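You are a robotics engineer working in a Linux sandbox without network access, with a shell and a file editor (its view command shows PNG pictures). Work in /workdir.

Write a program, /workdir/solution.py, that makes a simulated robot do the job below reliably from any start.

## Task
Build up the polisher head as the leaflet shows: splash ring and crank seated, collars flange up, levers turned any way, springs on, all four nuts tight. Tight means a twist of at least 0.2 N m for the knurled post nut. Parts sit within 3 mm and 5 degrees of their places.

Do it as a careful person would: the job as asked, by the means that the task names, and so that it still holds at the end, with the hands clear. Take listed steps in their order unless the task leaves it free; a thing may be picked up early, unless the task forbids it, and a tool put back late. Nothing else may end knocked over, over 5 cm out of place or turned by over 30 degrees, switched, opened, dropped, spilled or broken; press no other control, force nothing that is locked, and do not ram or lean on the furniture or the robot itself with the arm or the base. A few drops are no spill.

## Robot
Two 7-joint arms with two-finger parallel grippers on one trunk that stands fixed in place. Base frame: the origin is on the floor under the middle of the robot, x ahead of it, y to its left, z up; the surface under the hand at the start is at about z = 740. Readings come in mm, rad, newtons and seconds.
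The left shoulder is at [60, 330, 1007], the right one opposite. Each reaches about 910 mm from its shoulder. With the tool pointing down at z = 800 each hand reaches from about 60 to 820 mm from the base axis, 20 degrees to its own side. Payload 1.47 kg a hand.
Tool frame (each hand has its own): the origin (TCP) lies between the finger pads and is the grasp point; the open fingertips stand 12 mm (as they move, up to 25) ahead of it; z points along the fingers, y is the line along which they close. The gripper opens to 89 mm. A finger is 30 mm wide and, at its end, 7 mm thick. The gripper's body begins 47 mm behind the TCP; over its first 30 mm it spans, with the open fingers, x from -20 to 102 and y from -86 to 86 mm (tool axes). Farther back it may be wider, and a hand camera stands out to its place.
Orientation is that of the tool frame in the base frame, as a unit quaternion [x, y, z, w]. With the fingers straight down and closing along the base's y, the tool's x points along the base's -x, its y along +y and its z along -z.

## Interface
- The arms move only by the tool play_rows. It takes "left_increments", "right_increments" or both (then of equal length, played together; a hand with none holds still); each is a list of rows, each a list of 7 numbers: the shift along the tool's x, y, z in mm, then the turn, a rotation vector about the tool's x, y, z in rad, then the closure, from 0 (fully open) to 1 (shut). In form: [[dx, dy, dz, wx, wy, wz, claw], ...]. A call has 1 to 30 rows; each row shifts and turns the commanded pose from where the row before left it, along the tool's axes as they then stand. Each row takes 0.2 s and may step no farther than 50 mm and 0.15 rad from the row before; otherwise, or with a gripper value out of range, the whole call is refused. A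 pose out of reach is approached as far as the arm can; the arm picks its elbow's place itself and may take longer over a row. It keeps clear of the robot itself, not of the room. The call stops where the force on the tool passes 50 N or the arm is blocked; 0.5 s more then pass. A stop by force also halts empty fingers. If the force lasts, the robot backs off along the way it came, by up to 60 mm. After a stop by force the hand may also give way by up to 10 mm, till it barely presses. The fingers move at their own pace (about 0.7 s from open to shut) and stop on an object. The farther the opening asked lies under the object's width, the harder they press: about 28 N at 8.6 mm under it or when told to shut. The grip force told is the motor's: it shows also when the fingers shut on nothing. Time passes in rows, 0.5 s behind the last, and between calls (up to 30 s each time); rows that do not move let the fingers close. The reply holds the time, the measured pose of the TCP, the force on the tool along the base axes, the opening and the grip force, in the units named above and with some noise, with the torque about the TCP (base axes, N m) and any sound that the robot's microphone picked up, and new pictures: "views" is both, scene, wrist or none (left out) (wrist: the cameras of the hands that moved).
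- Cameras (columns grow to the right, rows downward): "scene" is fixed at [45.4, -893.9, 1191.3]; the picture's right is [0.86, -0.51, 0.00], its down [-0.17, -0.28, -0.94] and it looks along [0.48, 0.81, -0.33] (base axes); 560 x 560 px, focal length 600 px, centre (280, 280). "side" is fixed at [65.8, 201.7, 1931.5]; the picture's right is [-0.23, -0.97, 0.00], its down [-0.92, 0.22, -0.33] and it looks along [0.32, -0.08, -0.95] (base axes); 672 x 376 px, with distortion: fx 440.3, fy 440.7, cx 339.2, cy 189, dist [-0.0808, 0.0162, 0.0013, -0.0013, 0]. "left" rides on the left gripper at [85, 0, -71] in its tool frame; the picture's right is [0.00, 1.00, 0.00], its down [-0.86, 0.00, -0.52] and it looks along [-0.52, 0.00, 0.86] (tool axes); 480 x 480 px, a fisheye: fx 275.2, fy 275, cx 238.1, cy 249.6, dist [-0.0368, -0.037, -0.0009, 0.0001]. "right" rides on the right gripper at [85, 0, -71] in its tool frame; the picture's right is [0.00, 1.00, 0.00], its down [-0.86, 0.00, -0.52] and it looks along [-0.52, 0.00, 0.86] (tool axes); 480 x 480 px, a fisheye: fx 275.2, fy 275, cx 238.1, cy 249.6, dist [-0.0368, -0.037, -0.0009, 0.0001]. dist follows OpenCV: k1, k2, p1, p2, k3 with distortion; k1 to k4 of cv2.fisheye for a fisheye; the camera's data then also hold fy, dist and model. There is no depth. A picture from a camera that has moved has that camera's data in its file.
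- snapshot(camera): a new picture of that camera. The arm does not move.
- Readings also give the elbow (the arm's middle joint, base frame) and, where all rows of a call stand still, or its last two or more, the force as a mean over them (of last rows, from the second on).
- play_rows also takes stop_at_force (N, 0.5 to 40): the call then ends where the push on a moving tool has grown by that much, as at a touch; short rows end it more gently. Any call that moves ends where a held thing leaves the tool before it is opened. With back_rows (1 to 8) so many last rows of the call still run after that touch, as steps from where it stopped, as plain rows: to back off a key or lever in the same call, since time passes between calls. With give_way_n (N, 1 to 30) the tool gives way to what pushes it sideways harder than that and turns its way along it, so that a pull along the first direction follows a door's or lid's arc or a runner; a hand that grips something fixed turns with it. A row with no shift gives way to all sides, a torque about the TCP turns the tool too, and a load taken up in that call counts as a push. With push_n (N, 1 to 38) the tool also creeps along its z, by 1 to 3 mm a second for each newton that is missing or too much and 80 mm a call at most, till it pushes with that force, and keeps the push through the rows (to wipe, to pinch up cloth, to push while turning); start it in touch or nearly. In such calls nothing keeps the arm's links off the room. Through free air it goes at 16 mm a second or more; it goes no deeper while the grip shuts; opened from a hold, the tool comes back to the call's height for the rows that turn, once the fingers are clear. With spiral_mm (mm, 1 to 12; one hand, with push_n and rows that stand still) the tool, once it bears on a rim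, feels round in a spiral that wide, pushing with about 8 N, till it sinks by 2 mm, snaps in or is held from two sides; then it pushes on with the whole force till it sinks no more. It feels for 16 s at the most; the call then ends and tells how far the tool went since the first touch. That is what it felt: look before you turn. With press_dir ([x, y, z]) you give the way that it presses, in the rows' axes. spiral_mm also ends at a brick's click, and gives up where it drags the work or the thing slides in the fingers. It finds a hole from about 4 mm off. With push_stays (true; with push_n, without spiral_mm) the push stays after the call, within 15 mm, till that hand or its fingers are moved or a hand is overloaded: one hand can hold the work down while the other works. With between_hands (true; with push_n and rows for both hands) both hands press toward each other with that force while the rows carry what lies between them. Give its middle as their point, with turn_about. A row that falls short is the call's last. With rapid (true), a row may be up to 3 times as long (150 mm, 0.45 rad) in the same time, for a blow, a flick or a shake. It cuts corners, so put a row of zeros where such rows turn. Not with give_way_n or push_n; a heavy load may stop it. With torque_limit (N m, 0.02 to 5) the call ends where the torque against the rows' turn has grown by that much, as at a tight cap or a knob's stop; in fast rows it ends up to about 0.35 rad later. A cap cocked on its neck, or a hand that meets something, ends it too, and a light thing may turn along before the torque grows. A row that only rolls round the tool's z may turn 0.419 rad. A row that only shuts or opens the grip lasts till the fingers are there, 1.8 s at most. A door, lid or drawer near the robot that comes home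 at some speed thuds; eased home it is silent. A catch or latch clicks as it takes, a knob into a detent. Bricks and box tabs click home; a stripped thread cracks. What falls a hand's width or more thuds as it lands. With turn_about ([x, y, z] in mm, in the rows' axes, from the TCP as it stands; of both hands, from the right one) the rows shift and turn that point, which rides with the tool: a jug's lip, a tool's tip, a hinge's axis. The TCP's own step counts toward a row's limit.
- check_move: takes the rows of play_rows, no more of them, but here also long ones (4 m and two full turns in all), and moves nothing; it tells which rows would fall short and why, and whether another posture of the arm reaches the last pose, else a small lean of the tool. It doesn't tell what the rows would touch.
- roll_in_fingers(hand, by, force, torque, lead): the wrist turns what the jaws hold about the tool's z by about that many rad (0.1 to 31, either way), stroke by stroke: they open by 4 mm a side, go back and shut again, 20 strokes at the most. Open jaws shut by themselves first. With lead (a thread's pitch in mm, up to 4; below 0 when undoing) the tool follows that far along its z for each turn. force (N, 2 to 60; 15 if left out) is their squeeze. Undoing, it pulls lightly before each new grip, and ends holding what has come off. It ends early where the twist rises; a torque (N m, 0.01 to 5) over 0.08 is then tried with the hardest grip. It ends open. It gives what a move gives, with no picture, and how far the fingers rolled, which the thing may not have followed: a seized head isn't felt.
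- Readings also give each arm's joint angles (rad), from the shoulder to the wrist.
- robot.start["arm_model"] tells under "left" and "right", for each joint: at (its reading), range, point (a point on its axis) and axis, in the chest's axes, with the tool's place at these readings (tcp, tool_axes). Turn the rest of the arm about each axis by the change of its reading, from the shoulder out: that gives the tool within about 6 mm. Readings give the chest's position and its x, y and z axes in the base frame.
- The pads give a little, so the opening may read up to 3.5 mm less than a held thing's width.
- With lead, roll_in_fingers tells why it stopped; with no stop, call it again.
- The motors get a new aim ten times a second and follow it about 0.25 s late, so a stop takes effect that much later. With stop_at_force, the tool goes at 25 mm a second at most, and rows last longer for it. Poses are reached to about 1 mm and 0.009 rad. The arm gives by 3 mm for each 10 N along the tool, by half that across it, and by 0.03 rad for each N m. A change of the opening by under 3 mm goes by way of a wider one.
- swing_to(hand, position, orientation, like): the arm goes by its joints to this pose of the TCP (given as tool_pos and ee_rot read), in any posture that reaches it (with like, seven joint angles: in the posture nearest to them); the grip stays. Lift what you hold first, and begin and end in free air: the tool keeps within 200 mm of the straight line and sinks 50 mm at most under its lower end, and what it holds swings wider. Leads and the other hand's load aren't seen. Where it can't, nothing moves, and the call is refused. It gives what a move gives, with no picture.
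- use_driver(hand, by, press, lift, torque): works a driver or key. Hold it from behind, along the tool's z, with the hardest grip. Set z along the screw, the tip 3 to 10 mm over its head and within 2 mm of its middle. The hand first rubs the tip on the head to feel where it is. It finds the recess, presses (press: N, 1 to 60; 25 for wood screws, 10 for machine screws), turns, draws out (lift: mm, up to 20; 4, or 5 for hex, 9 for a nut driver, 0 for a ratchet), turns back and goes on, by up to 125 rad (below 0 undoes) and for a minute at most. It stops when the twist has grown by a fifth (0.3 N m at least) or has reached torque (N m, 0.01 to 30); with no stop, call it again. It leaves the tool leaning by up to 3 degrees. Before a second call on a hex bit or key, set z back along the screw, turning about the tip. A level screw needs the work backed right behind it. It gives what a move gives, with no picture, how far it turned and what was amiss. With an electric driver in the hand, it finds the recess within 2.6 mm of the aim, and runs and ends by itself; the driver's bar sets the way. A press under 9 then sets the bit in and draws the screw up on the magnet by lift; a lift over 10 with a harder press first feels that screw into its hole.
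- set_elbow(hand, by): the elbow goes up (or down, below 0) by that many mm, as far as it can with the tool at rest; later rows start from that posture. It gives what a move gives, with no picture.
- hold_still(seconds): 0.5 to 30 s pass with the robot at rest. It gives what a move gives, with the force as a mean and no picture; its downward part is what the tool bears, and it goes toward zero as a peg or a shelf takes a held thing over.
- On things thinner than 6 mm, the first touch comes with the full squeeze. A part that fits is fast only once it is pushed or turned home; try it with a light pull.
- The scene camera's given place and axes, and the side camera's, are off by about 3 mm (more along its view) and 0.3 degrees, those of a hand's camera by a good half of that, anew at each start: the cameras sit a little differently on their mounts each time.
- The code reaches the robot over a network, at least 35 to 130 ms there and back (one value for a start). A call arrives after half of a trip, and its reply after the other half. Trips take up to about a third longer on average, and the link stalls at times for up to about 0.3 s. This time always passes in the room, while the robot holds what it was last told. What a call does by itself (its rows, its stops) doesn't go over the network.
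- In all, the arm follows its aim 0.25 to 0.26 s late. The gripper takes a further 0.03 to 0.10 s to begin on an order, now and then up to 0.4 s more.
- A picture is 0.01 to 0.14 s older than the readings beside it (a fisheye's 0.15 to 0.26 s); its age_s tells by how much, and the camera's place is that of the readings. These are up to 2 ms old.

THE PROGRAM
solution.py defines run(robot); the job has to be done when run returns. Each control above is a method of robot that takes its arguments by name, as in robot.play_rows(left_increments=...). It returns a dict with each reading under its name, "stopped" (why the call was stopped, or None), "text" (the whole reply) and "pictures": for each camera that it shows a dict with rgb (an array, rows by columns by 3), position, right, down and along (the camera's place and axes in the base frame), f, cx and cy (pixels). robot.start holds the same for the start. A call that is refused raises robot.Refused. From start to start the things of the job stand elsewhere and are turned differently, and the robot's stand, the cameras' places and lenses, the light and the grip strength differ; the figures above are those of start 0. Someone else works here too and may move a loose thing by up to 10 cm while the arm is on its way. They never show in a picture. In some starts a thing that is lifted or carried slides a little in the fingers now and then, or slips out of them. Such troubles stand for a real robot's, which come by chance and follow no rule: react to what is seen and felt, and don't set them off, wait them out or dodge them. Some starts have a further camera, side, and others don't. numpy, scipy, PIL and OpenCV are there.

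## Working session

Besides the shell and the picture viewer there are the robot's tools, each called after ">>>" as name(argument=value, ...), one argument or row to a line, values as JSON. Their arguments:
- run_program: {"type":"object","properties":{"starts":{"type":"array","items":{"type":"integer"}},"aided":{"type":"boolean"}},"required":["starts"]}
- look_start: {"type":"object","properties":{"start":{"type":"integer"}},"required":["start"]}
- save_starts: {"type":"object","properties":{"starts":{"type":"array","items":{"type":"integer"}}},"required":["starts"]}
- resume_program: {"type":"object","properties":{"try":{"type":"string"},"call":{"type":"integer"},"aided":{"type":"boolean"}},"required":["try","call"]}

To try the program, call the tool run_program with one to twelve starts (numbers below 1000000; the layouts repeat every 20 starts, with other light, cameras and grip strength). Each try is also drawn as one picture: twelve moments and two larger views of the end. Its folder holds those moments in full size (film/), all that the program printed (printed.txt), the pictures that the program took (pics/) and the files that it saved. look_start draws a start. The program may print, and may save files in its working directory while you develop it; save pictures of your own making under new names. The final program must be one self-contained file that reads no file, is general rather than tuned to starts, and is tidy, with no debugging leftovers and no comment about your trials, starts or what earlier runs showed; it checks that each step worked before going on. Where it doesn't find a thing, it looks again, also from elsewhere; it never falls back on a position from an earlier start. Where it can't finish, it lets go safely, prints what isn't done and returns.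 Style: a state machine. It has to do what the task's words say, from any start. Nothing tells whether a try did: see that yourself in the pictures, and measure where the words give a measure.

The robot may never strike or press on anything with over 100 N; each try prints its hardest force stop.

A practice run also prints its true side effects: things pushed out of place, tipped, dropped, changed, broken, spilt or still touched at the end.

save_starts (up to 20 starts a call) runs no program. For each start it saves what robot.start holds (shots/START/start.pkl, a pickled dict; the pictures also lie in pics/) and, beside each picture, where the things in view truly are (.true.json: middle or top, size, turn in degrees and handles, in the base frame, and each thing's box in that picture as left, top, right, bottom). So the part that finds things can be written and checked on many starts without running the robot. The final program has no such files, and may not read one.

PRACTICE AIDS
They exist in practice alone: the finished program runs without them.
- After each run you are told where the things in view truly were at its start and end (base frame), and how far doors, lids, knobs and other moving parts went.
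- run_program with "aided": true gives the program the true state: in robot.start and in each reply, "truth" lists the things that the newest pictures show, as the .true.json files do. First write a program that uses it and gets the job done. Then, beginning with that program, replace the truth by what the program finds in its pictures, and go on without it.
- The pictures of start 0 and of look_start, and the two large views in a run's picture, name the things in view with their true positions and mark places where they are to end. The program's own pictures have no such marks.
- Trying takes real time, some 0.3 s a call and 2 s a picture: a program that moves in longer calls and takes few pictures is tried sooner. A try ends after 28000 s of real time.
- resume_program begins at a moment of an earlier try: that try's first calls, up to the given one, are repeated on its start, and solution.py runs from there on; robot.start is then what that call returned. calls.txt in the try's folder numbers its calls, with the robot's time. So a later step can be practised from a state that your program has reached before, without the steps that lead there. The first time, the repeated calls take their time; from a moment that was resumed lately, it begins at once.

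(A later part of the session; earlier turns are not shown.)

```bash
cd /workdir; sed -n 290,560p src/h_job.py; cat dev/hooks.py dev/x6.py dev/build.sh
```

```text
                raise Trouble(f"the {taker.name} hand did not get hold of the {self.part.kind.name}")
            self.arm, self.plan, self.held = taker, plan.taker, take.pose.inverse()
        finally:
            empty = giver if self.arm is taker else taker
            empty.grip(max(plan.opening, plan.taker.opening))
            for arm in (empty, self.arm):
                if angle_between(arm.pose.R[:, 2], -UP) > 45:
                    arm.move(arm.pose.backed(50), step=15.0)
                arm.move(arm.parking())
                arm.straighten()
        return self.put_aside

    def put_aside(self):
        """Chooses a spot on the mat for the held part."""
        arm, plan = self.arm, self.plan
        self.use(arm)
        boxes, planner = gripper_boxes(plan.opening), Planner(self.bench, self.arms, self.part, self.use)
        goals = (goal for goal in planner.mat_places(arm, plan.grip) if arm.reaches(goal @ plan.grip.pose)
                 and clearance(goal @ plan.grip.pose, boxes, planner.obstacles, BENCH - 10) >= MIN_ROOM)
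        self.plan = Plan(arm, plan.grip, plan.opening, next(goals, self.part.pose), False)
        return self.carry

    def carry(self):
        """Takes the part over its goal and measures how it sits in the fingers."""
        arm, plan, kind = self.arm, self.plan, self.part.kind
        lift = entry_height(kind) - plan.goal.p[2] if plan.seats else 45
        view = self.travel((plan.goal @ self.held.inverse()).shifted(lift * UP), look=True)
        if not self.holding():
            raise Trouble(f"the {kind.name} slipped")
        self.measure_hold(view)
        if plan.seats:
            return self.seat
        self.bench.update(view, Part(kind, arm.pose @ self.held))
        if not self.put_offs and self.bench.room_for(Part(kind, plan.goal)) < 5:
            self.put_offs += 1
            return self.put_aside
        return self.set_down

    def measure_hold(self, view):
        """Corrects the part's pose in the fingers if the picture shows that it has slid down or tipped."""
        kind, expected, axes = self.part.kind, view.tool @ self.held, view.tool.R
        matcher = part_matcher(kind, view, expected)
        near, near_score = refine([matcher], expected, [0.4, 0.4, 0.4, 0, 0, 5 * kind.keyed], axes, stiffness=3.0)
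        sigma = {RING: [0, 0.4, 3, 0, 0, 0], SPRING: [0, 0.4, 3, 1.5, 0, 0], NUT: [0, 0.4, 3, 1.5, 0, 0]}.get(
            kind, [0, 0.4, 3, 1.5, 5, 5 * kind.keyed]) if self.plan.grip.square else [1, 1, 3, 6, 10, 3]
        starts = [expected, expected.shifted(-5 * UP)]
        if kind is CRANK:
            starts += [expected @ Pose(R=turn("z", yaw)) for yaw in (-90, -60, -30, 30, 60, 90)]
        fits = [refine([matcher], start, sigma, axes, stiffness=2.0, rounds=18) for start in starts]
        slid, slid_score = max(fits, key=lambda fit: fit[1])
        if slid_score > 1.15 * near_score + 10 or self.seatings:
            expected = slid
        elif kind is CRANK:
            expected = Pose(expected.p, near.R)
        self.held = view.tool.inverse() @ expected

    # Putting down.

    def above_goal(self):
        """How far the held part is above its goal."""
        return (self.arm.pose @ self.held).p[2] - self.plan.goal.p[2]

    def is_down(self):
        """Whether the held part is so far into its place that nothing can hold it up any more."""
        return self.above_goal() < {RING: 3.0, CRANK: 3.0, NUT: THREAD_RUN + 3.0}.get(self.part.kind, 8.0)

    def seat(self):
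        """Lowers the part into its place by touch."""
        arm, plan, kind = self.arm, self.plan, self.part.kind
        if kind is not CRANK:
            carried = (arm.pose @ self.held).R
            plan.goal = Pose(plan.goal.p, tipped(carried[:, 2], UP) @ carried)
        start, over = arm.pose, (plan.goal @ self.held.inverse()).at_height(arm.pose.p[2])
        arm.move(over)
        foot = self.held.apply([0, 0, -kind.height])
        arm.home_in(Pose(over.apply(foot) - arm.pose.R @ foot, arm.pose.R))
        arm.feel(arm.pose.shifted(-(self.above_goal() + 4) * UP))
        for angle in (0.15, -0.3, 0.15) if kind is CRANK and self.seatings else ():
            if not self.is_down():
                arm.play([[0, 0, 0, 0, 0, angle / 12, arm.claw]] * 12, push_n=8, torque_limit=0.15)
        height = np.inf
        while self.holding() and not self.is_down() and arm.pose.p[2] < height - 3.5:
            height = arm.pose.p[2]
            arm.play([arm.still()] * 2, push_n=9, spiral_mm=2.5 + 0.8 * self.seatings)
        if not self.holding():
            raise Trouble(f"the {kind.name} slipped")
        if not self.is_down():
            self.seatings += 1
            if self.seatings > 3:
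                raise Trouble(f"the {kind.name} does not go into its place")
            arm.move(arm.pose.at_height(start.p[2]), step=5.0)
            return self.carry
        if kind is not NUT:
            return self.let_go
        taken = self.above_goal() > THREAD_RUN / 3
        self.held, self.thread = None, Thread(arm.pose.p[2])
        return self.run_down if taken else self.pull_nut

    def wind_back(self):
        """Turns the open hand back for a new stroke and centres it on the nut."""
        arm = self.arm
        arm.grip(self.plan.opening)
        arm.roll(-arm.roll_room(-1))
        arm.move(facing_down([*self.plan.goal.p[:2], self.thread.height], lean_and_yaw(arm.pose.R)[1]))

    def run_down(self):
        """Spins the nut down its thread with long strokes of the wrist."""
        arm, thread = self.arm, self.thread
        while thread.turned < MAX_RUN:
            arm.grip(0)
            if not self.holding():
                self.thread = None
                raise Trouble("the nut did not stay on its post")
            angle, before = max(arm.roll_room(1), 0.1), arm.wrist
            stopped = arm.roll(angle, angle * PITCH / (2 * np.pi) + (thread.turned < 6), torque_limit=0.16)
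            thread.turned += abs(arm.wrist - before) + 0.1
            self.wind_back()
            if stopped and thread.turned > MIN_RUN:
                break
        return self.tighten

    def tighten(self):
        """Turns the nut with the hardest grip as far as the fingers hold, and makes sure that it bears the twist."""
        arm = self.arm
        for torque in (2 * TIGHT, TIGHT, TIGHT, TIGHT):
            arm.read(self.robot.roll_in_fingers(hand=arm.name, by=1.5, torque=torque, lead=PITCH))
            if "torque asked" in (arm.reply["stopped"] or ""):
                self.thread.tight = True
                return self.let_go
            self.wind_back()
        return self.run_down if self.thread.turned < MAX_RUN else self.pull_nut

    def pull_nut(self):
        """Tries a doubtful nut with a light pull. One that comes off is upside down and has slid over the thread."""
        arm = self.arm
        arm.grip(0)
        down = arm.pose
        if arm.feel(down.shifted(25 * UP)):
            arm.move(down, step=3.0)
            return self.run_down if self.thread.turned < MAX_RUN else self.let_go
        self.held, self.thread = down.inverse() @ turned_over(NUT, self.plan.goal), None
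        self.plan.grip = Grip(self.held.inverse(), NUT.width, False)
        raise Trouble("the nut is upside down")

    def return_to_nut(self):
        """Comes back, with the arm set straight, to a nut that is on its post but not tight."""
        arm, thread = self.arm, self.thread
        self.park()
        arm.set_gap(self.plan.opening)
        self.travel(arm.swung([*self.plan.goal.p[:2], thread.height + 30], 180))
        arm.feel(arm.pose.at_height(thread.height))
        return self.run_down

    def let_go(self):
        """Opens the fingers, draws back and sees, or else feels, that the part stays in its place."""
        arm, part, thread = self.arm, self.part, self.thread
        arm.grip(self.plan.opening)
        self.held = self.thread = None
        down, picked, part.pose = arm.pose, part.pose, self.plan.goal
        clear = down.at_height(max(down.p[2] + 30, POST_TIP + 40 if part.kind.count == 4 else 0))
        if not shows(arm.move(clear, step=15.0, look=True), part):
            arm.feel(down, step=5.0)
            arm.grip(0)
            there = self.holding() and arm.pose.p[2] < down.p[2] + 3
            if there and part.kind is RING and self.seatings < 2:
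                # Feeling at the rim does not tell whether the far side is down.
                self.held, self.seatings, part.pose = self.plan.grip.pose.inverse(), self.seatings + 1, picked
                return self.carry
            arm.grip(self.plan.opening)
            arm.move(clear, step=15.0)
            if not there:
                raise Trouble(f"the {part.kind.name} did not stay in its place")
        self.bench.placed.append(part)
        self.loose_nuts += bool(thread and not thread.tight)
        print(f"the {part.kind.name} is in place")
        self.searches = 0
        return self.choose

    def set_down(self):
        """Stands the part on the mat, for another grip or for the other arm."""
        arm, part, plan = self.arm, self.part, self.plan
        gap = release_gap(plan.grip, plan.opening)
        to_mat = Part(part.kind, arm.pose @ self.held).points[:, 2].min() - BENCH
        down = min(to_mat + 2, clearance(arm.pose, gripper_boxes(gap)) - MIN_ROOM)
        end = arm.pose.shifted(-down * UP)
        if not arm.feel(end.shifted(6 * UP), step=5.0):
            arm.feel(end, force=3.0, step=1.5)
        if arm.pose.p[2] > end.p[2] + 8 + 10 * self.put_offs:
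            self.put_offs += 1
            raise Trouble("the spot on the mat is not free")
        pose = arm.pose @ self.held
        arm.grip(gap)
        self.held = None
        if pose.tilt < 60:
            pose = Pose(pose.p, tipped(pose.R @ turn("y", part.kind.rests[0][1])[2], UP) @ pose.R)
        part.pose = self.bench.settled(part.kind, pose, 10.0)
        part.seen_from, part.inspected = np.inf, False
        part.failures += 0.5
        self.bench.loose.append(part)
        arm.move(hover_over(arm.pose, gap), step=8.0)
        return self.choose

    # When something goes wrong.

    def recover(self):
        """Frees the hand and takes up the job again."""
        arm, part = self.arm, self.part
        if self.bench is None:
            return self.survey
        arm.play([arm.still()] * 3)
        if self.held and self.holding():
            self.lift(entry_height(part.kind) + 20)
            return self.put_aside
        self.held = None
        if part:
            part.failures += 1
            part.inspected = False
        if arm.pose.p[2] < POST_TIP + 40:
            arm.grip(max(arm.gap, self.plan.opening if self.plan else 0))
            arm.play(arm.rows([hover_over(arm.pose, arm.gap)], 10.0))
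        self.lift(930)
        if self.thread:
            return self.return_to_nut
        arm.set_gap(arm.OPEN)
        swing = np.clip(arm.swing(arm.pose), 30, 330)
        lookouts = [arm.within_reach(arm.swung([*arm.pose.p[:2], 960], swing)), arm.swung(arm.easy + 980 * UP, swing)]
        self.bench.update(arm.move(next((pose for pose in lookouts if arm.can_follow([pose])), arm.parking()), look=True))
        return self.choose

    def lift(self, height):
        """Takes the hand up: straight if the arm can, else aslant toward where it moves freely."""
        arm = self.arm
        up = arm.pose.at_height(max(arm.pose.p[2], height))
        goals = [arm.within_reach(up.shifted(by * unit((arm.easy - up.p) * [1, 1, 0]))) for by in (0, 50, 120, 200)]
        arm.feel(next((goal for goal in goals if arm.can_follow([goal])), up), force=12.0, step=5.0)

    def finish(self):
        """Puts down what is still held, takes the hands clear and reports."""
        arm = self.arm
        try:
            if self.held and self.holding():
                arm.feel(arm.pose.at_height(BENCH + 25))
                arm.grip(self.plan.opening)
                self.held = None
            self.park()
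        except (Trouble, self.robot.Refused) as trouble:
            print(f"finish: {trouble}")
        left = ["everything"] if self.bench is None else [
            f"{len(self.bench.seats(kind))} x {kind.name} to put on" for kind in KINDS if self.bench.seats(kind)]
        left += [f"{self.loose_nuts} x nut to tighten"] * bool(self.loose_nuts)
        print("not done: " + ", ".join(left) if left else "the polisher head is built up")


def run(robot):
    Job(robot).run()


# ==== development hooks ====
import pickle as _pk, time as _tm, traceback as _tb, resource as _rs
np.set_printoptions(precision=1, suppress=True, linewidth=200)
_T = open("trace.txt", "w", buffering=1); _L = open("log.pkl", "wb"); _S = dict(clock=0.0, state="", n=0)
def _t(*a): __builtins__["print"](*a, file=_T) if isinstance(__builtins__, dict) else __builtins__.print(*a, file=_T)
def print(*a): _t("  !!", *a)
class _Proxy:
    def __init__(s, r): s.r = r; s.start = r.start; s.Refused = r.Refused; s.job = None
    def __getattr__(s, name):
        def call(**k):
            rep = getattr(s.r, name)(**k); _S["n"] += 1
            d = {a: b for a, b in rep.items() if a not in ("pictures",)}
            d["pictures"] = {c: dict(p, rgb=cv2.imencode(".png", p["rgb"])[1]) for c, p in (rep.get("pictures") or {}).items()}
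            j = s.job; h = k.get("hand") or next((a[:-11] for a in k if a.endswith("_increments")), j.arm and j.arm.name)
            _pk.dump(dict(n=_S["n"], state=_S["state"], name=name, args=k, reply=d, hand=h, kind=j.part and j.part.kind.name,
                          err={a.name: a.mount_error for a in j.arms}, held=j.held and (j.held.p, j.held.R), part=j.part and (j.part.pose.p, j.part.pose.R)), _L); _L.flush()
            if name == "check_move":
                if any("short" in a for a in rep): _t("    check:", rep["text"].replace("\n", " ")[:200])
                return rep
            _S["clock"] = rep["clock"]
            opts = {a: b for a, b in k.items() if "incre" not in a and a not in ("views", "hand", "position", "orientation", "like")}
            _t(f"    {_S['n']} {rep['clock']:.0f}s {h[0]}{"" if name == "play_rows" else " " + name} n{len(k.get(h + '_increments', []))}", opts or "", rep[h + "_tool_pos"], "F", rep[h + "_wrist_force"], "Tz", rep[h + "_wrist_torque"][2],
               "g", rep[h + "_finger_gap"], "j1 %.1f j7 %.1f" % tuple(rep[h + "_joint angles"][::6]), "PIC" if d["pictures"] else "", (rep["stopped"] or "")[:150])
            return rep
        return call
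def _wrap(name):
    f = getattr(Job, name)
    def g(self):
        _S["state"] = name; c = _tm.process_time()
        p = self.part
        _t(f"{name} {_S['clock']:.0f}s", p.kind.name + f" {p.pose.p} tilt {p.pose.tilt:.0f} yaw {p.pose.yaw:.0f} f{p.failures}" if p and name != "choose" else "")
        if name == "choose" and self.bench:
            b = self.bench; pose = lambda q: q and (q.p, q.R)
            _pk.dump(dict(n=_S["n"], bench=dict(plate=pose(b.plate), strip=pose(b.strip), leaflet=pose(b.leaflet), outline=b.outline,
                     loose=[(q.kind.name, pose(q.pose)) for q in b.loose], placed=[(q.kind.name, pose(q.pose)) for q in b.placed])), _L)
        r = f(self)
        if name == "approach" and self.plan:
            q = self.plan; _t("  plan", q.arm.name, "seat" if q.seats else "MAT", q.goal.p, "tilt %.0f" % q.goal.tilt, "open", q.opening, "square", q.grip.square)
        if name == "carry" and self.held:
            n = self.plan.grip.pose.inverse(); _t("  held", self.held.p, "d", self.held.p - n.p, Rotation.from_matrix(self.held.R @ n.R.T).as_rotvec(degrees=True))
        if name in ("survey", "measure_plate") and self.bench:
            b = self.bench; _t("  plate", b.plate.p.round(2).tolist(), "%.2f" % b.plate.yaw, [a.mount_error for a in self.arms], [sum(q.kind is k for q in b.loose) for k in KINDS])
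        if _tm.process_time() - c > 2: _t("  cpu %.1f" % (_tm.process_time() - c))
        return r
    g.__name__ = name; setattr(Job, name, g)
for _n in "survey measure_plate note_plate search search_plate choose inspect approach grasp turn_over put_aside carry seat run_down tighten pull_nut return_to_nut let_go set_down recover".split() + globals().get("_MORE", []):
    if hasattr(Job, _n): _wrap(_n)
def run(robot):
    t = _tm.time(); p = _Proxy(robot); p.job = Job(p)
    try: p.job.run()
    except Exception: _t(_tb.format_exc()); raise
    finally: _t("real %.0f cpu %.0f mem %d" % (_tm.time() - t, _tm.process_time(), _rs.getrusage(_rs.RUSAGE_SELF).ru_maxrss / 1000))

# ---- stress: let parts fall while they are carried (dev only)
_X = dict(rng=None, left=None, count={})
_carry, _play = Job.carry, Arm.play
def _carry2(self):
    k = (self.part.kind.name, len(self.bench.placed)); n = _X["count"].get(k, 0)
    _X["left"] = None
    if n == 0 and _X["rng"].random() < (0.8 if self.part.kind in (NUT, CRANK) else 0.5) or n == 1 and _X["rng"].random() < 0.1:
        _X["left"], _X["job"], _X["key"] = int(_X["rng"].integers(2, 20)), self, k
    try: return _carry(self)
    finally: _X["left"] = None
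_carry2.__name__ = "carry"
def _play2(self, rows, look=False, **options):
    k = _X["left"]
    if k is None or options: return _play(self, rows, look, **options)
    _X["left"] = None
    plate, poses = _X["job"].bench.plate, [self.pose]
    for r in rows: poses.append(poses[-1] @ Pose(r[:3], Rotation.from_rotvec(r[3:6]).as_matrix()))
    k = min(k, len(rows) - 3, 25)
    far = lambda i: np.abs(plate.local((poses[min(i, len(poses) - 1)] @ _X["job"].held).p)[:2]).max() > _OFF + _X["job"].part.kind.radius
    over = [i for i in range(2, min(len(rows) - 3, 26)) if np.abs(plate.local((poses[i] @ _X["job"].held).p)[:2]).max() < 85]
    if over and _X["job"].part.kind is not RING and _X["rng"].random() < 0.6: k = over[0] + 1
    else:
        while k > 0 and not (far(k) and far(k + 1)): k -= 1
    if k <= 0: return _play(self, rows, look, **options)
    _X["count"][_X["key"]] = _X["count"].get(_X["key"], 0) + 1
    claw = float(np.clip(1 - (self.gap + 25) / self.OPEN, 0, 1))
    _play(self, [r if i < k - 1 else r[:6] + [claw] for i, r in enumerate(rows[:k + 3])])
    self.grip(0)
    print("DROP", _X["job"].part.kind.name, poses[k].p)
    return "dropped"
_OFF = 125
Job.carry, Arm.play = _carry2, _play2
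def _run_down(self):
    self.arm.grip(0); self.arm.roll(min(self.arm.roll_room(1), 3.0), 1.5); self.thread.tight = True
    self.part.pose = self.part.pose.shifted(6 * UP)
    return self.let_go
Job.run_down = _run_down
MAX_TROUBLES, MAX_SEARCHES = 70, 2
_run0 = run
def run(robot):
    _X["rng"] = np.random.default_rng(int(abs(robot.start["left_tool_pos"][0] * 10)))
    _run0(robot)
cd /workdir; cat src/*.py > main.py; cat main.py dev/hooks.py $1 > solution.py
```

View /workdir/runs/026_start115/film.png

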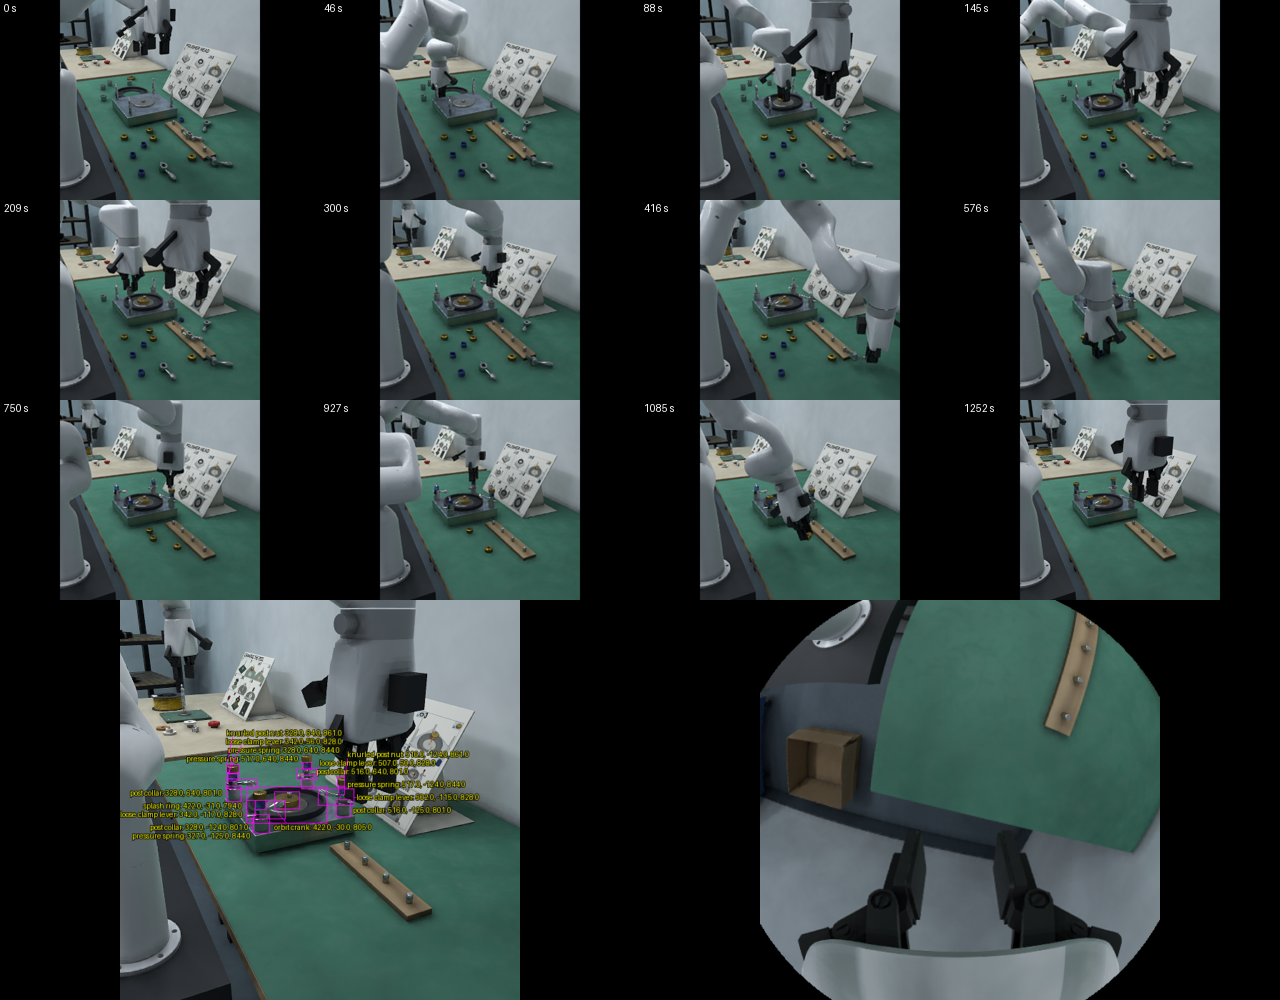

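```bash
cd /workdir; for s in 100 101 103 106 107 109 110 113 114 115 117 119; do echo -n "$s: "; grep -c "torque asked" runs/026_start$s/trace.txt; grep "roll_in" runs/026_start$s/trace.txt | cut -c1-170; done | head -120
```

```text
100: 4
    301 653s l roll_in_fingers n0 {'by': 1.5, 'torque': 0.44, 'lead': 1.25} [565.9, 164.8, 878.9] F [-0.1, 0.2, -0.7] Tz -0.02 g 41.1 j1 0.5 j7 1.1  
    305 668s l roll_in_fingers n0 {'by': 1.5, 'torque': 0.22, 'lead': 1.25} [566.0, 164.0, 879.8] F [-0.3, -0.1, -0.3] Tz -0.03 g 40.3 j1 0.6 j7 2.3  the twist at the wri
    366 781s r roll_in_fingers n0 {'by': 1.5, 'torque': 0.44, 'lead': 1.25} [565.7, -24.2, 880.6] F [-0.6, 0.3, 0.1] Tz 0.01 g 40.0 j1 0.2 j7 -1.2  
    370 796s r roll_in_fingers n0 {'by': 1.5, 'torque': 0.22, 'lead': 1.25} [566.1, -24.1, 881.6] F [0.0, -0.5, -0.1] Tz -0.01 g 40.2 j1 0.0 j7 -2.3  the twist at the wri
    424 904s r roll_in_fingers n0 {'by': 1.5, 'torque': 0.44, 'lead': 1.25} [377.8, -23.6, 882.6] F [0.5, 0.6, -0.5] Tz 0.0 g 40.0 j1 0.3 j7 -1.1  
    428 919s r roll_in_fingers n0 {'by': 1.5, 'torque': 0.22, 'lead': 1.25} [378.3, -24.1, 881.6] F [0.4, 0.8, -0.5] Tz 0.04 g 40.3 j1 0.3 j7 -2.3  the twist at the wrist
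    484 1031s r roll_in_fingers n0 {'by': 1.5, 'torque': 0.44, 'lead': 1.25} [377.5, 164.5, 879.3] F [-0.5, -0.9, 0.0] Tz -0.01 g 39.5 j1 0.7 j7 -0.9  
    488 1046s r roll_in_fingers n0 {'by': 1.5, 'torque': 0.22, 'lead': 1.25} [377.9, 163.8, 879.4] F [-0.3, -0.1, 0.4] Tz -0.03 g 40.4 j1 0.4 j7 -2.4  the twist at the wr
101: 4
    322 674s r roll_in_fingers n0 {'by': 1.5, 'torque': 0.44, 'lead': 1.25} [616.6, -75.7, 880.2] F [-0.5, -0.5, 0.0] Tz 0.03 g 39.9 j1 0.1 j7 -1.1  
    326 688s r roll_in_fingers n0 {'by': 1.5, 'torque': 0.22, 'lead': 1.25} [616.0, -74.2, 880.5] F [0.2, -0.3, -0.8] Tz -0.02 g 40.6 j1 -0.0 j7 -2.3  the twist at the wr
    403 844s r roll_in_fingers n0 {'by': 1.5, 'torque': 0.44, 'lead': 1.25} [429.4, 113.1, 878.0] F [0.4, -0.7, 0.1] Tz -0.02 g 39.5 j1 0.4 j7 -1.2  
    407 859s r roll_in_fingers n0 {'by': 1.5, 'torque': 0.22, 'lead': 1.25} [428.7, 114.2, 878.6] F [0.4, 0.1, -0.3] Tz 0.01 g 40.6 j1 0.2 j7 -2.3  the twist at the wrist
    462 970s r roll_in_fingers n0 {'by': 1.5, 'torque': 0.44, 'lead': 1.25} [428.0, -74.3, 880.3] F [0.4, 0.3, -0.4] Tz -0.01 g 41.2 j1 0.3 j7 -1.1  
    466 986s r roll_in_fingers n0 {'by': 1.5, 'torque': 0.22, 'lead': 1.25} [428.2, -74.2, 880.5] F [-0.4, -0.1, -0.3] Tz -0.03 g 40.5 j1 0.2 j7 -2.4  the twist at the wr
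    552 1165s l roll_in_fingers n0 {'by': 1.5, 'torque': 0.44, 'lead': 1.25} [616.8, 114.5, 881.4] F [0.1, 0.3, -0.6] Tz -0.05 g 40.8 j1 0.2 j7 0.9  
    556 1180s l roll_in_fingers n0 {'by': 1.5, 'torque': 0.22, 'lead': 1.25} [616.4, 113.1, 882.0] F [0.0, -0.7, 0.3] Tz 0.02 g 40.4 j1 0.4 j7 2.4  the twist at the wrist
103: 4
    311 708s r roll_in_fingers n0 {'by': 1.5, 'torque': 0.44, 'lead': 1.25} [566.4, -123.1, 879.3] F [0.2, 0.2, -0.9] Tz 0.0 g 40.5 j1 0.2 j7 -1.0  
    315 723s r roll_in_fingers n0 {'by': 1.5, 'torque': 0.22, 'lead': 1.25} [566.2, -124.2, 880.4] F [-0.4, 0.6, -0.8] Tz 0.01 g 39.6 j1 -0.1 j7 -2.5  the twist at the wr
    391 868s r roll_in_fingers n0 {'by': 1.5, 'torque': 0.44, 'lead': 1.25} [566.9, 63.2, 880.8] F [0.0, -0.1, -0.1] Tz 0.01 g 41.2 j1 0.4 j7 -1.2  
    395 883s r roll_in_fingers n0 {'by': 1.5, 'torque': 0.22, 'lead': 1.25} [566.7, 63.8, 880.6] F [0.9, 0.4, 0.3] Tz 0.02 g 40.0 j1 0.2 j7 -2.3  the twist at the wrist r
    459 998s r roll_in_fingers n0 {'by': 1.5, 'torque': 0.44, 'lead': 1.25} [378.5, -124.5, 881.1] F [-0.2, 0.0, 0.4] Tz -0.03 g 40.4 j1 0.0 j7 -1.0  
    463 1012s r roll_in_fingers n0 {'by': 1.5, 'torque': 0.22, 'lead': 1.25} [379.0, -124.2, 880.9] F [-0.5, -0.3, 0.1] Tz -0.03 g 40.3 j1 0.2 j7 -2.5  the twist at the w
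    519 1128s l roll_in_fingers n0 {'by': 1.5, 'torque': 0.44, 'lead': 1.25} [377.4, 63.4, 880.2] F [0.1, 0.3, -0.7] Tz -0.01 g 40.8 j1 0.3 j7 1.1  
    523 1145s l roll_in_fingers n0 {'by': 1.5, 'torque': 0.22, 'lead': 1.25} [378.0, 62.2, 880.6] F [0.3, 0.2, 0.5] Tz -0.02 g 40.3 j1 0.3 j7 2.2  the twist at the wrist 
106: 4
    307 698s l roll_in_fingers n0 {'by': 1.5, 'torque': 0.44, 'lead': 1.25} [515.5, 311.3, 879.2] F [0.1, -0.3, 0.1] Tz 0.04 g 40.9 j1 0.1 j7 1.1  
    311 714s l roll_in_fingers n0 {'by': 1.5, 'torque': 0.22, 'lead': 1.25} [516.9, 313.2, 880.2] F [-0.4, -0.5, -0.8] Tz -0.04 g 40.1 j1 0.1 j7 2.4  the twist at the wri
    372 842s l roll_in_fingers n0 {'by': 1.5, 'torque': 0.44, 'lead': 1.25} [327.7, 313.7, 881.4] F [-0.2, -0.1, -0.5] Tz -0.02 g 41.0 j1 -0.1 j7 0.7  
    376 858s l roll_in_fingers n0 {'by': 1.5, 'torque': 0.22, 'lead': 1.25} [329.0, 313.3, 880.1] F [-0.8, 0.5, -0.4] Tz 0.01 g 40.1 j1 -0.5 j7 2.3  the twist at the wris
    438 987s r roll_in_fingers n0 {'by': 1.5, 'torque': 0.44, 'lead': 1.25} [514.9, 129.2, 879.6] F [0.2, -0.1, 0.8] Tz -0.04 g 39.6 j1 0.5 j7 -1.0  
    442 1002s r roll_in_fingers n0 {'by': 1.5, 'torque': 0.22, 'lead': 1.25} [516.1, 126.1, 879.5] F [1.2, -0.2, -0.6] Tz 0.01 g 40.4 j1 0.4 j7 -2.3  the twist at the wri
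    499 1116s r roll_in_fingers n0 {'by': 1.5, 'torque': 0.44, 'lead': 1.25} [328.7, 125.7, 880.4] F [0.2, -0.4, -0.1] Tz 0.01 g 40.1 j1 0.5 j7 -1.0  
    503 1132s r roll_in_fingers n0 {'by': 1.5, 'torque': 0.22, 'lead': 1.25} [327.6, 125.6, 879.6] F [-0.1, 0.3, 0.0] Tz 0.0 g 40.5 j1 0.3 j7 -2.3  the twist at the wrist
107: 4
    301 674s r roll_in_fingers n0 {'by': 1.5, 'torque': 0.44, 'lead': 1.25} [515.6, 62.8, 881.2] F [-0.1, -0.7, -0.2] Tz -0.01 g 40.8 j1 1.0 j7 -0.7  
    305 691s r roll_in_fingers n0 {'by': 1.5, 'torque': 0.22, 'lead': 1.25} [516.9, 63.9, 880.4] F [-0.7, 0.0, -0.2] Tz -0.01 g 40.3 j1 0.7 j7 -2.2  the twist at the wris
    360 799s r roll_in_fingers n0 {'by': 1.5, 'torque': 0.44, 'lead': 1.25} [516.1, -123.8, 882.0] F [0.5, 1.0, 0.1] Tz -0.01 g 40.8 j1 0.1 j7 -1.0  
    364 815s r roll_in_fingers n0 {'by': 1.5, 'torque': 0.22, 'lead': 1.25} [517.0, -124.2, 882.1] F [-0.7, 0.5, -0.7] Tz -0.05 g 40.4 j1 0.0 j7 -2.2  the twist at the wr
    419 924s r roll_in_fingers n0 {'by': 1.5, 'torque': 0.44, 'lead': 1.25} [329.5, 62.6, 880.5] F [0.3, -0.5, 0.2] Tz -0.02 g 40.8 j1 0.4 j7 -1.1  
    423 940s r roll_in_fingers n0 {'by': 1.5, 'torque': 0.22, 'lead': 1.25} [328.2, 64.0, 880.4] F [1.0, 0.1, -0.3] Tz 0.0 g 40.7 j1 0.3 j7 -2.1  the twist at the wrist r
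    496 1089s r roll_in_fingers n0 {'by': 1.5, 'torque': 0.44, 'lead': 1.25} [328.1, -124.3, 882.4] F [0.7, -1.0, -0.2] Tz 0.03 g 41.1 j1 0.3 j7 -0.9  
    500 1105s r roll_in_fingers n0 {'by': 1.5, 'torque': 0.22, 'lead': 1.25} [328.6, -124.5, 881.5] F [0.6, 0.3, 0.3] Tz 0.01 g 40.4 j1 0.5 j7 -2.1  the twist at the wris
109: 4
    337 688s r roll_in_fingers n0 {'by': 1.5, 'torque': 0.44, 'lead': 1.25} [566.2, -124.6, 881.6] F [-0.2, 0.1, 0.2] Tz -0.01 g 40.1 j1 -0.4 j7 -1.3  
    341 704s r roll_in_fingers n0 {'by': 1.5, 'torque': 0.22, 'lead': 1.25} [566.0, -124.3, 881.3] F [0.0, 0.9, -0.2] Tz -0.03 g 40.4 j1 -0.5 j7 -2.1  the twist at the wr
    398 814s r roll_in_fingers n0 {'by': 1.5, 'torque': 0.44, 'lead': 1.25} [566.1, 63.9, 882.2] F [-0.4, 0.5, 0.0] Tz -0.03 g 40.0 j1 0.5 j7 -0.9  
    402 830s r roll_in_fingers n0 {'by': 1.5, 'torque': 0.22, 'lead': 1.25} [565.9, 64.0, 882.5] F [-0.9, 0.7, 0.4] Tz 0.0 g 40.2 j1 0.3 j7 -2.0  the twist at the wrist r
    470 955s r roll_in_fingers n0 {'by': 1.5, 'torque': 0.44, 'lead': 1.25} [378.2, -124.0, 881.6] F [0.2, 0.2, -0.3] Tz 0.02 g 40.9 j1 0.2 j7 -0.9  
    474 970s r roll_in_fingers n0 {'by': 1.5, 'torque': 0.22, 'lead': 1.25} [378.6, -124.2, 882.0] F [0.0, 0.7, -0.1] Tz 0.02 g 41.4 j1 0.4 j7 -2.5  the twist at the wris
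    529 1076s r roll_in_fingers n0 {'by': 1.5, 'torque': 0.44, 'lead': 1.25} [378.3, 63.5, 882.2] F [0.0, 0.2, 0.5] Tz 0.01 g 40.0 j1 0.4 j7 -1.1  
    533 1090s r roll_in_fingers n0 {'by': 1.5, 'torque': 0.22, 'lead': 1.25} [378.8, 64.1, 882.2] F [0.7, -0.1, -0.2] Tz 0.04 g 40.4 j1 0.2 j7 -2.4  the twist at the wris
110: 4
    340 774s r roll_in_fingers n0 {'by': 1.5, 'torque': 0.44, 'lead': 1.25} [516.1, 63.3, 882.2] F [0.1, 0.3, 0.1] Tz 0.01 g 40.6 j1 0.3 j7 -1.1  
    344 791s r roll_in_fingers n0 {'by': 1.5, 'torque': 0.22, 'lead': 1.25} [516.1, 63.8, 881.7] F [-0.5, 0.3, 0.2] Tz -0.02 g 40.5 j1 0.2 j7 -2.1  the twist at the wrist
    399 904s r roll_in_fingers n0 {'by': 1.5, 'torque': 0.44, 'lead': 1.25} [516.1, -124.1, 881.6] F [-0.3, -0.6, 0.6] Tz -0.02 g 40.2 j1 0.0 j7 -1.0  
    403 920s r roll_in_fingers n0 {'by': 1.5, 'torque': 0.22, 'lead': 1.25} [516.6, -124.3, 882.8] F [-0.5, 0.5, -0.6] Tz 0.02 g 40.5 j1 -0.1 j7 -2.2  the twist at the wr
    463 1040s r roll_in_fingers n0 {'by': 1.5, 'torque': 0.44, 'lead': 1.25} [328.1, 63.7, 880.2] F [0.3, -0.7, 0.6] Tz 0.01 g 41.2 j1 -0.1 j7 -1.1  
    467 1055s r roll_in_fingers n0 {'by': 1.5, 'torque': 0.22, 'lead': 1.25} [328.1, 63.9, 880.3] F [0.1, -0.1, 0.8] Tz 0.02 g 40.3 j1 -0.3 j7 -2.4  the twist at the wris
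    531 1179s r roll_in_fingers n0 {'by': 1.5, 'torque': 0.44, 'lead': 1.25} [327.7, -122.9, 880.8] F [-0.3, 0.0, 0.4] Tz 0.01 g 40.2 j1 0.3 j7 -1.1  
    535 1194s r roll_in_fingers n0 {'by': 1.5, 'torque': 0.22, 'lead': 1.25} [328.4, -124.1, 881.5] F [0.0, 0.1, 0.0] Tz -0.01 g 40.8 j1 0.6 j7 -2.5  the twist at the wri
113: 4
    311 660s r roll_in_fingers n0 {'by': 1.5, 'torque': 0.44, 'lead': 1.25} [515.6, 26.7, 880.9] F [0.3, -0.4, 0.0] Tz -0.03 g 39.9 j1 0.4 j7 -1.1  
    315 674s r roll_in_fingers n0 {'by': 1.5, 'torque': 0.22, 'lead': 1.25} [515.6, 25.8, 881.4] F [-0.6, -0.3, -0.3] Tz 0.01 g 40.4 j1 0.2 j7 -2.4  the twist at the wris
    376 812s l roll_in_fingers n0 {'by': 1.5, 'torque': 0.44, 'lead': 1.25} [515.7, 213.3, 878.7] F [0.3, -0.6, 0.1] Tz 0.0 g 40.0 j1 0.2 j7 1.1  
    380 828s l roll_in_fingers n0 {'by': 1.5, 'torque': 0.22, 'lead': 1.25} [516.2, 213.6, 879.8] F [0.6, -0.3, 0.1] Tz 0.02 g 40.4 j1 0.3 j7 2.4  the twist at the wrist 
    441 953s r roll_in_fingers n0 {'by': 1.5, 'torque': 0.44, 'lead': 1.25} [328.1, 213.7, 880.1] F [0.3, 0.6, -0.2] Tz 0.03 g 41.3 j1 0.6 j7 -1.2  
    445 968s r roll_in_fingers n0 {'by': 1.5, 'torque': 0.22, 'lead': 1.25} [328.8, 214.6, 880.2] F [-0.2, -0.9, -0.7] Tz 0.01 g 40.5 j1 0.5 j7 -2.3  the twist at the wri
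    500 1085s r roll_in_fingers n0 {'by': 1.5, 'torque': 0.44, 'lead': 1.25} [328.0, 26.3, 880.6] F [-0.3, 0.2, 0.5] Tz 0.0 g 40.8 j1 0.4 j7 -1.1  
    504 1101s r roll_in_fingers n0 {'by': 1.5, 'torque': 0.22, 'lead': 1.25} [328.2, 25.8, 880.3] F [0.0, -0.1, -0.1] Tz 0.01 g 41.1 j1 0.4 j7 -2.6  the twist at the wris
114: 4
    293 610s r roll_in_fingers n0 {'by': 1.5, 'torque': 0.44, 'lead': 1.25} [615.8, -23.6, 883.4] F [-0.6, 0.1, 0.2] Tz 0.01 g 39.9 j1 0.1 j7 -1.1  
    297 624s r roll_in_fingers n0 {'by': 1.5, 'torque': 0.22, 'lead': 1.25} [616.0, -24.2, 882.8] F [0.8, -0.4, 1.0] Tz -0.01 g 40.7 j1 -0.1 j7 -2.5  the twist at the wri
    358 750s r roll_in_fingers n0 {'by': 1.5, 'torque': 0.44, 'lead': 1.25} [427.7, -23.4, 878.7] F [-1.7, -0.2, 1.0] Tz 0.04 g 41.4 j1 0.1 j7 -1.1  
    362 766s r roll_in_fingers n0 {'by': 1.5, 'torque': 0.22, 'lead': 1.25} [428.2, -24.0, 878.9] F [-0.2, 0.6, -0.4] Tz 0.0 g 40.3 j1 0.0 j7 -2.2  the twist at the wrist
    418 872s r roll_in_fingers n0 {'by': 1.5, 'torque': 0.44, 'lead': 1.25} [428.6, 163.8, 880.2] F [0.8, 0.6, -0.1] Tz -0.01 g 41.3 j1 0.6 j7 -0.9  
    422 889s r roll_in_fingers n0 {'by': 1.5, 'torque': 0.22, 'lead': 1.25} [428.2, 164.0, 881.2] F [-0.6, 0.5, 0.0] Tz 0.02 g 40.7 j1 0.4 j7 -2.1  the twist at the wrist
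    490 1024s l roll_in_fingers n0 {'by': 1.5, 'torque': 0.44, 'lead': 1.25} [616.2, 164.1, 882.4] F [0.2, 0.8, 0.4] Tz 0.0 g 40.8 j1 0.2 j7 0.9  
    494 1040s l roll_in_fingers n0 {'by': 1.5, 'torque': 0.22, 'lead': 1.25} [615.2, 164.8, 881.8] F [0.5, 0.3, 0.5] Tz 0.02 g 40.9 j1 0.5 j7 2.4  the twist at the wrist 
115: 4
    325 710s r roll_in_fingers n0 {'by': 1.5, 'torque': 0.44, 'lead': 1.25} [516.7, -126.3, 881.0] F [0.0, 0.4, -0.5] Tz -0.01 g 40.3 j1 -0.1 j7 -1.1  
    329 725s r roll_in_fingers n0 {'by': 1.5, 'torque': 0.22, 'lead': 1.25} [517.6, -124.1, 881.8] F [-0.1, 0.3, -1.2] Tz -0.01 g 40.8 j1 -0.3 j7 -2.5  the twist at the w
    428 909s r roll_in_fingers n0 {'by': 1.5, 'torque': 0.44, 'lead': 1.25} [515.6, 63.7, 880.1] F [0.0, 1.1, -0.7] Tz 0.03 g 40.0 j1 -1.6 j7 -1.2  
    432 926s r roll_in_fingers n0 {'by': 1.5, 'torque': 0.22, 'lead': 1.25} [517.3, 62.9, 880.4] F [-0.2, 0.4, 0.0] Tz -0.01 g 40.5 j1 -1.7 j7 -2.1  the twist at the wris
    488 1042s r roll_in_fingers n0 {'by': 1.5, 'torque': 0.44, 'lead': 1.25} [328.2, -124.4, 880.9] F [0.8, -0.6, 0.4] Tz -0.03 g 39.9 j1 0.1 j7 -0.5  
    492 1057s r roll_in_fingers n0 {'by': 1.5, 'torque': 0.22, 'lead': 1.25} [328.9, -124.5, 880.6] F [1.1, 0.6, 0.2] Tz 0.02 g 40.4 j1 0.4 j7 -2.3  the twist at the wris
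    576 1230s r roll_in_fingers n0 {'by': 1.5, 'torque': 0.44, 'lead': 1.25} [328.2, 63.3, 879.6] F [0.0, 0.7, 0.4] Tz 0.0 g 40.2 j1 0.5 j7 -1.1  
    580 1245s r roll_in_fingers n0 {'by': 1.5, 'torque': 0.22, 'lead': 1.25} [328.2, 64.0, 880.8] F [-0.9, -0.8, 0.0] Tz 0.0 g 40.5 j1 0.4 j7 -2.4  the twist at the wrist
117: 4
    315 662s r roll_in_fingers n0 {'by': 1.5, 'torque': 0.44, 'lead': 1.25} [517.1, 162.9, 880.2] F [-1.2, -1.0, 0.4] Tz 0.01 g 39.8 j1 0.5 j7 -1.2  
    319 676s r roll_in_fingers n0 {'by': 1.5, 'torque': 0.22, 'lead': 1.25} [516.2, 164.0, 880.7] F [-0.2, 0.4, -0.1] Tz -0.04 g 40.4 j1 0.4 j7 -2.5  the twist at the wri
    375 786s r roll_in_fingers n0 {'by': 1.5, 'torque': 0.44, 'lead': 1.25} [516.2, -25.3, 879.9] F [0.0, -0.1, -0.4] Tz -0.03 g 39.7 j1 0.2 j7 -1.0  
    379 802s r roll_in_fingers n0 {'by': 1.5, 'torque': 0.22, 'lead': 1.25} [516.4, -24.3, 879.9] F [-0.4, 0.2, -0.5] Tz 0.0 g 40.3 j1 0.0 j7 -2.3  the twist at the wrist
    440 924s l roll_in_fingers n0 {'by': 1.5, 'torque': 0.44, 'lead': 1.25} [328.2, 164.2, 882.8] F [0.1, 0.2, 0.4] Tz -0.01 g 40.3 j1 0.1 j7 1.1  
    444 938s l roll_in_fingers n0 {'by': 1.5, 'torque': 0.22, 'lead': 1.25} [327.8, 164.0, 882.6] F [-0.1, -1.0, 0.0] Tz -0.04 g 40.4 j1 -0.1 j7 2.4  the twist at the wri
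    505 1062s r roll_in_fingers n0 {'by': 1.5, 'torque': 0.44, 'lead': 1.25} [328.0, -24.3, 880.0] F [-0.2, 0.3, -0.9] Tz -0.01 g 41.3 j1 0.3 j7 -0.8  
    509 1077s r roll_in_fingers n0 {'by': 1.5, 'torque': 0.22, 'lead': 1.25} [328.0, -24.0, 879.5] F [-0.2, -0.4, -0.7] Tz 0.0 g 40.6 j1 0.4 j7 -2.6  the twist at the wri
119: 4
    403 880s r roll_in_fingers n0 {'by': 1.5, 'torque': 0.44, 'lead': 1.25} [566.7, -124.7, 879.3] F [-0.1, 0.5, -0.8] Tz 0.01 g 40.5 j1 -0.4 j7 -1.0  
    407 895s r roll_in_fingers n0 {'by': 1.5, 'torque': 0.22, 'lead': 1.25} [567.8, -123.7, 879.6] F [0.1, 0.5, -0.4] Tz -0.01 g 39.8 j1 -0.6 j7 -2.4  the twist at the wr
    481 1062s r roll_in_fingers n0 {'by': 1.5, 'torque': 0.44, 'lead': 1.25} [566.2, 63.8, 880.7] F [0.1, -0.5, 0.0] Tz 0.02 g 40.9 j1 0.4 j7 -0.9  
    485 1078s r roll_in_fingers n0 {'by': 1.5, 'torque': 0.22, 'lead': 1.25} [566.3, 63.8, 881.3] F [-0.4, 0.9, 0.5] Tz -0.03 g 40.3 j1 0.3 j7 -2.4  the twist at the wris
    541 1188s r roll_in_fingers n0 {'by': 1.5, 'torque': 0.44, 'lead': 1.25} [376.9, -125.8, 881.8] F [0.2, 0.5, 0.2] Tz -0.02 g 39.8 j1 0.1 j7 -0.6  
    545 1203s r roll_in_fingers n0 {'by': 1.5, 'torque': 0.22, 'lead': 1.25} [379.9, -124.5, 881.8] F [0.2, 0.6, 0.6] Tz 0.0 g 40.4 j1 0.3 j7 -2.3  the twist at the wrist
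    602 1314s r roll_in_fingers n0 {'by': 1.5, 'torque': 0.44, 'lead': 1.25} [378.4, 63.5, 881.5] F [0.0, 0.5, -0.2] Tz 0.01 g 40.1 j1 0.4 j7 -1.0  
    606 1330s r roll_in_fingers n0 {'by': 1.5, 'torque': 0.22, 'lead': 1.25} [378.4, 63.9, 882.6] F [-0.2, 0.4, 0.6] Tz 0.0 g 40.5 j1 0.2 j7 -2.2  the twist at the wrist 
```

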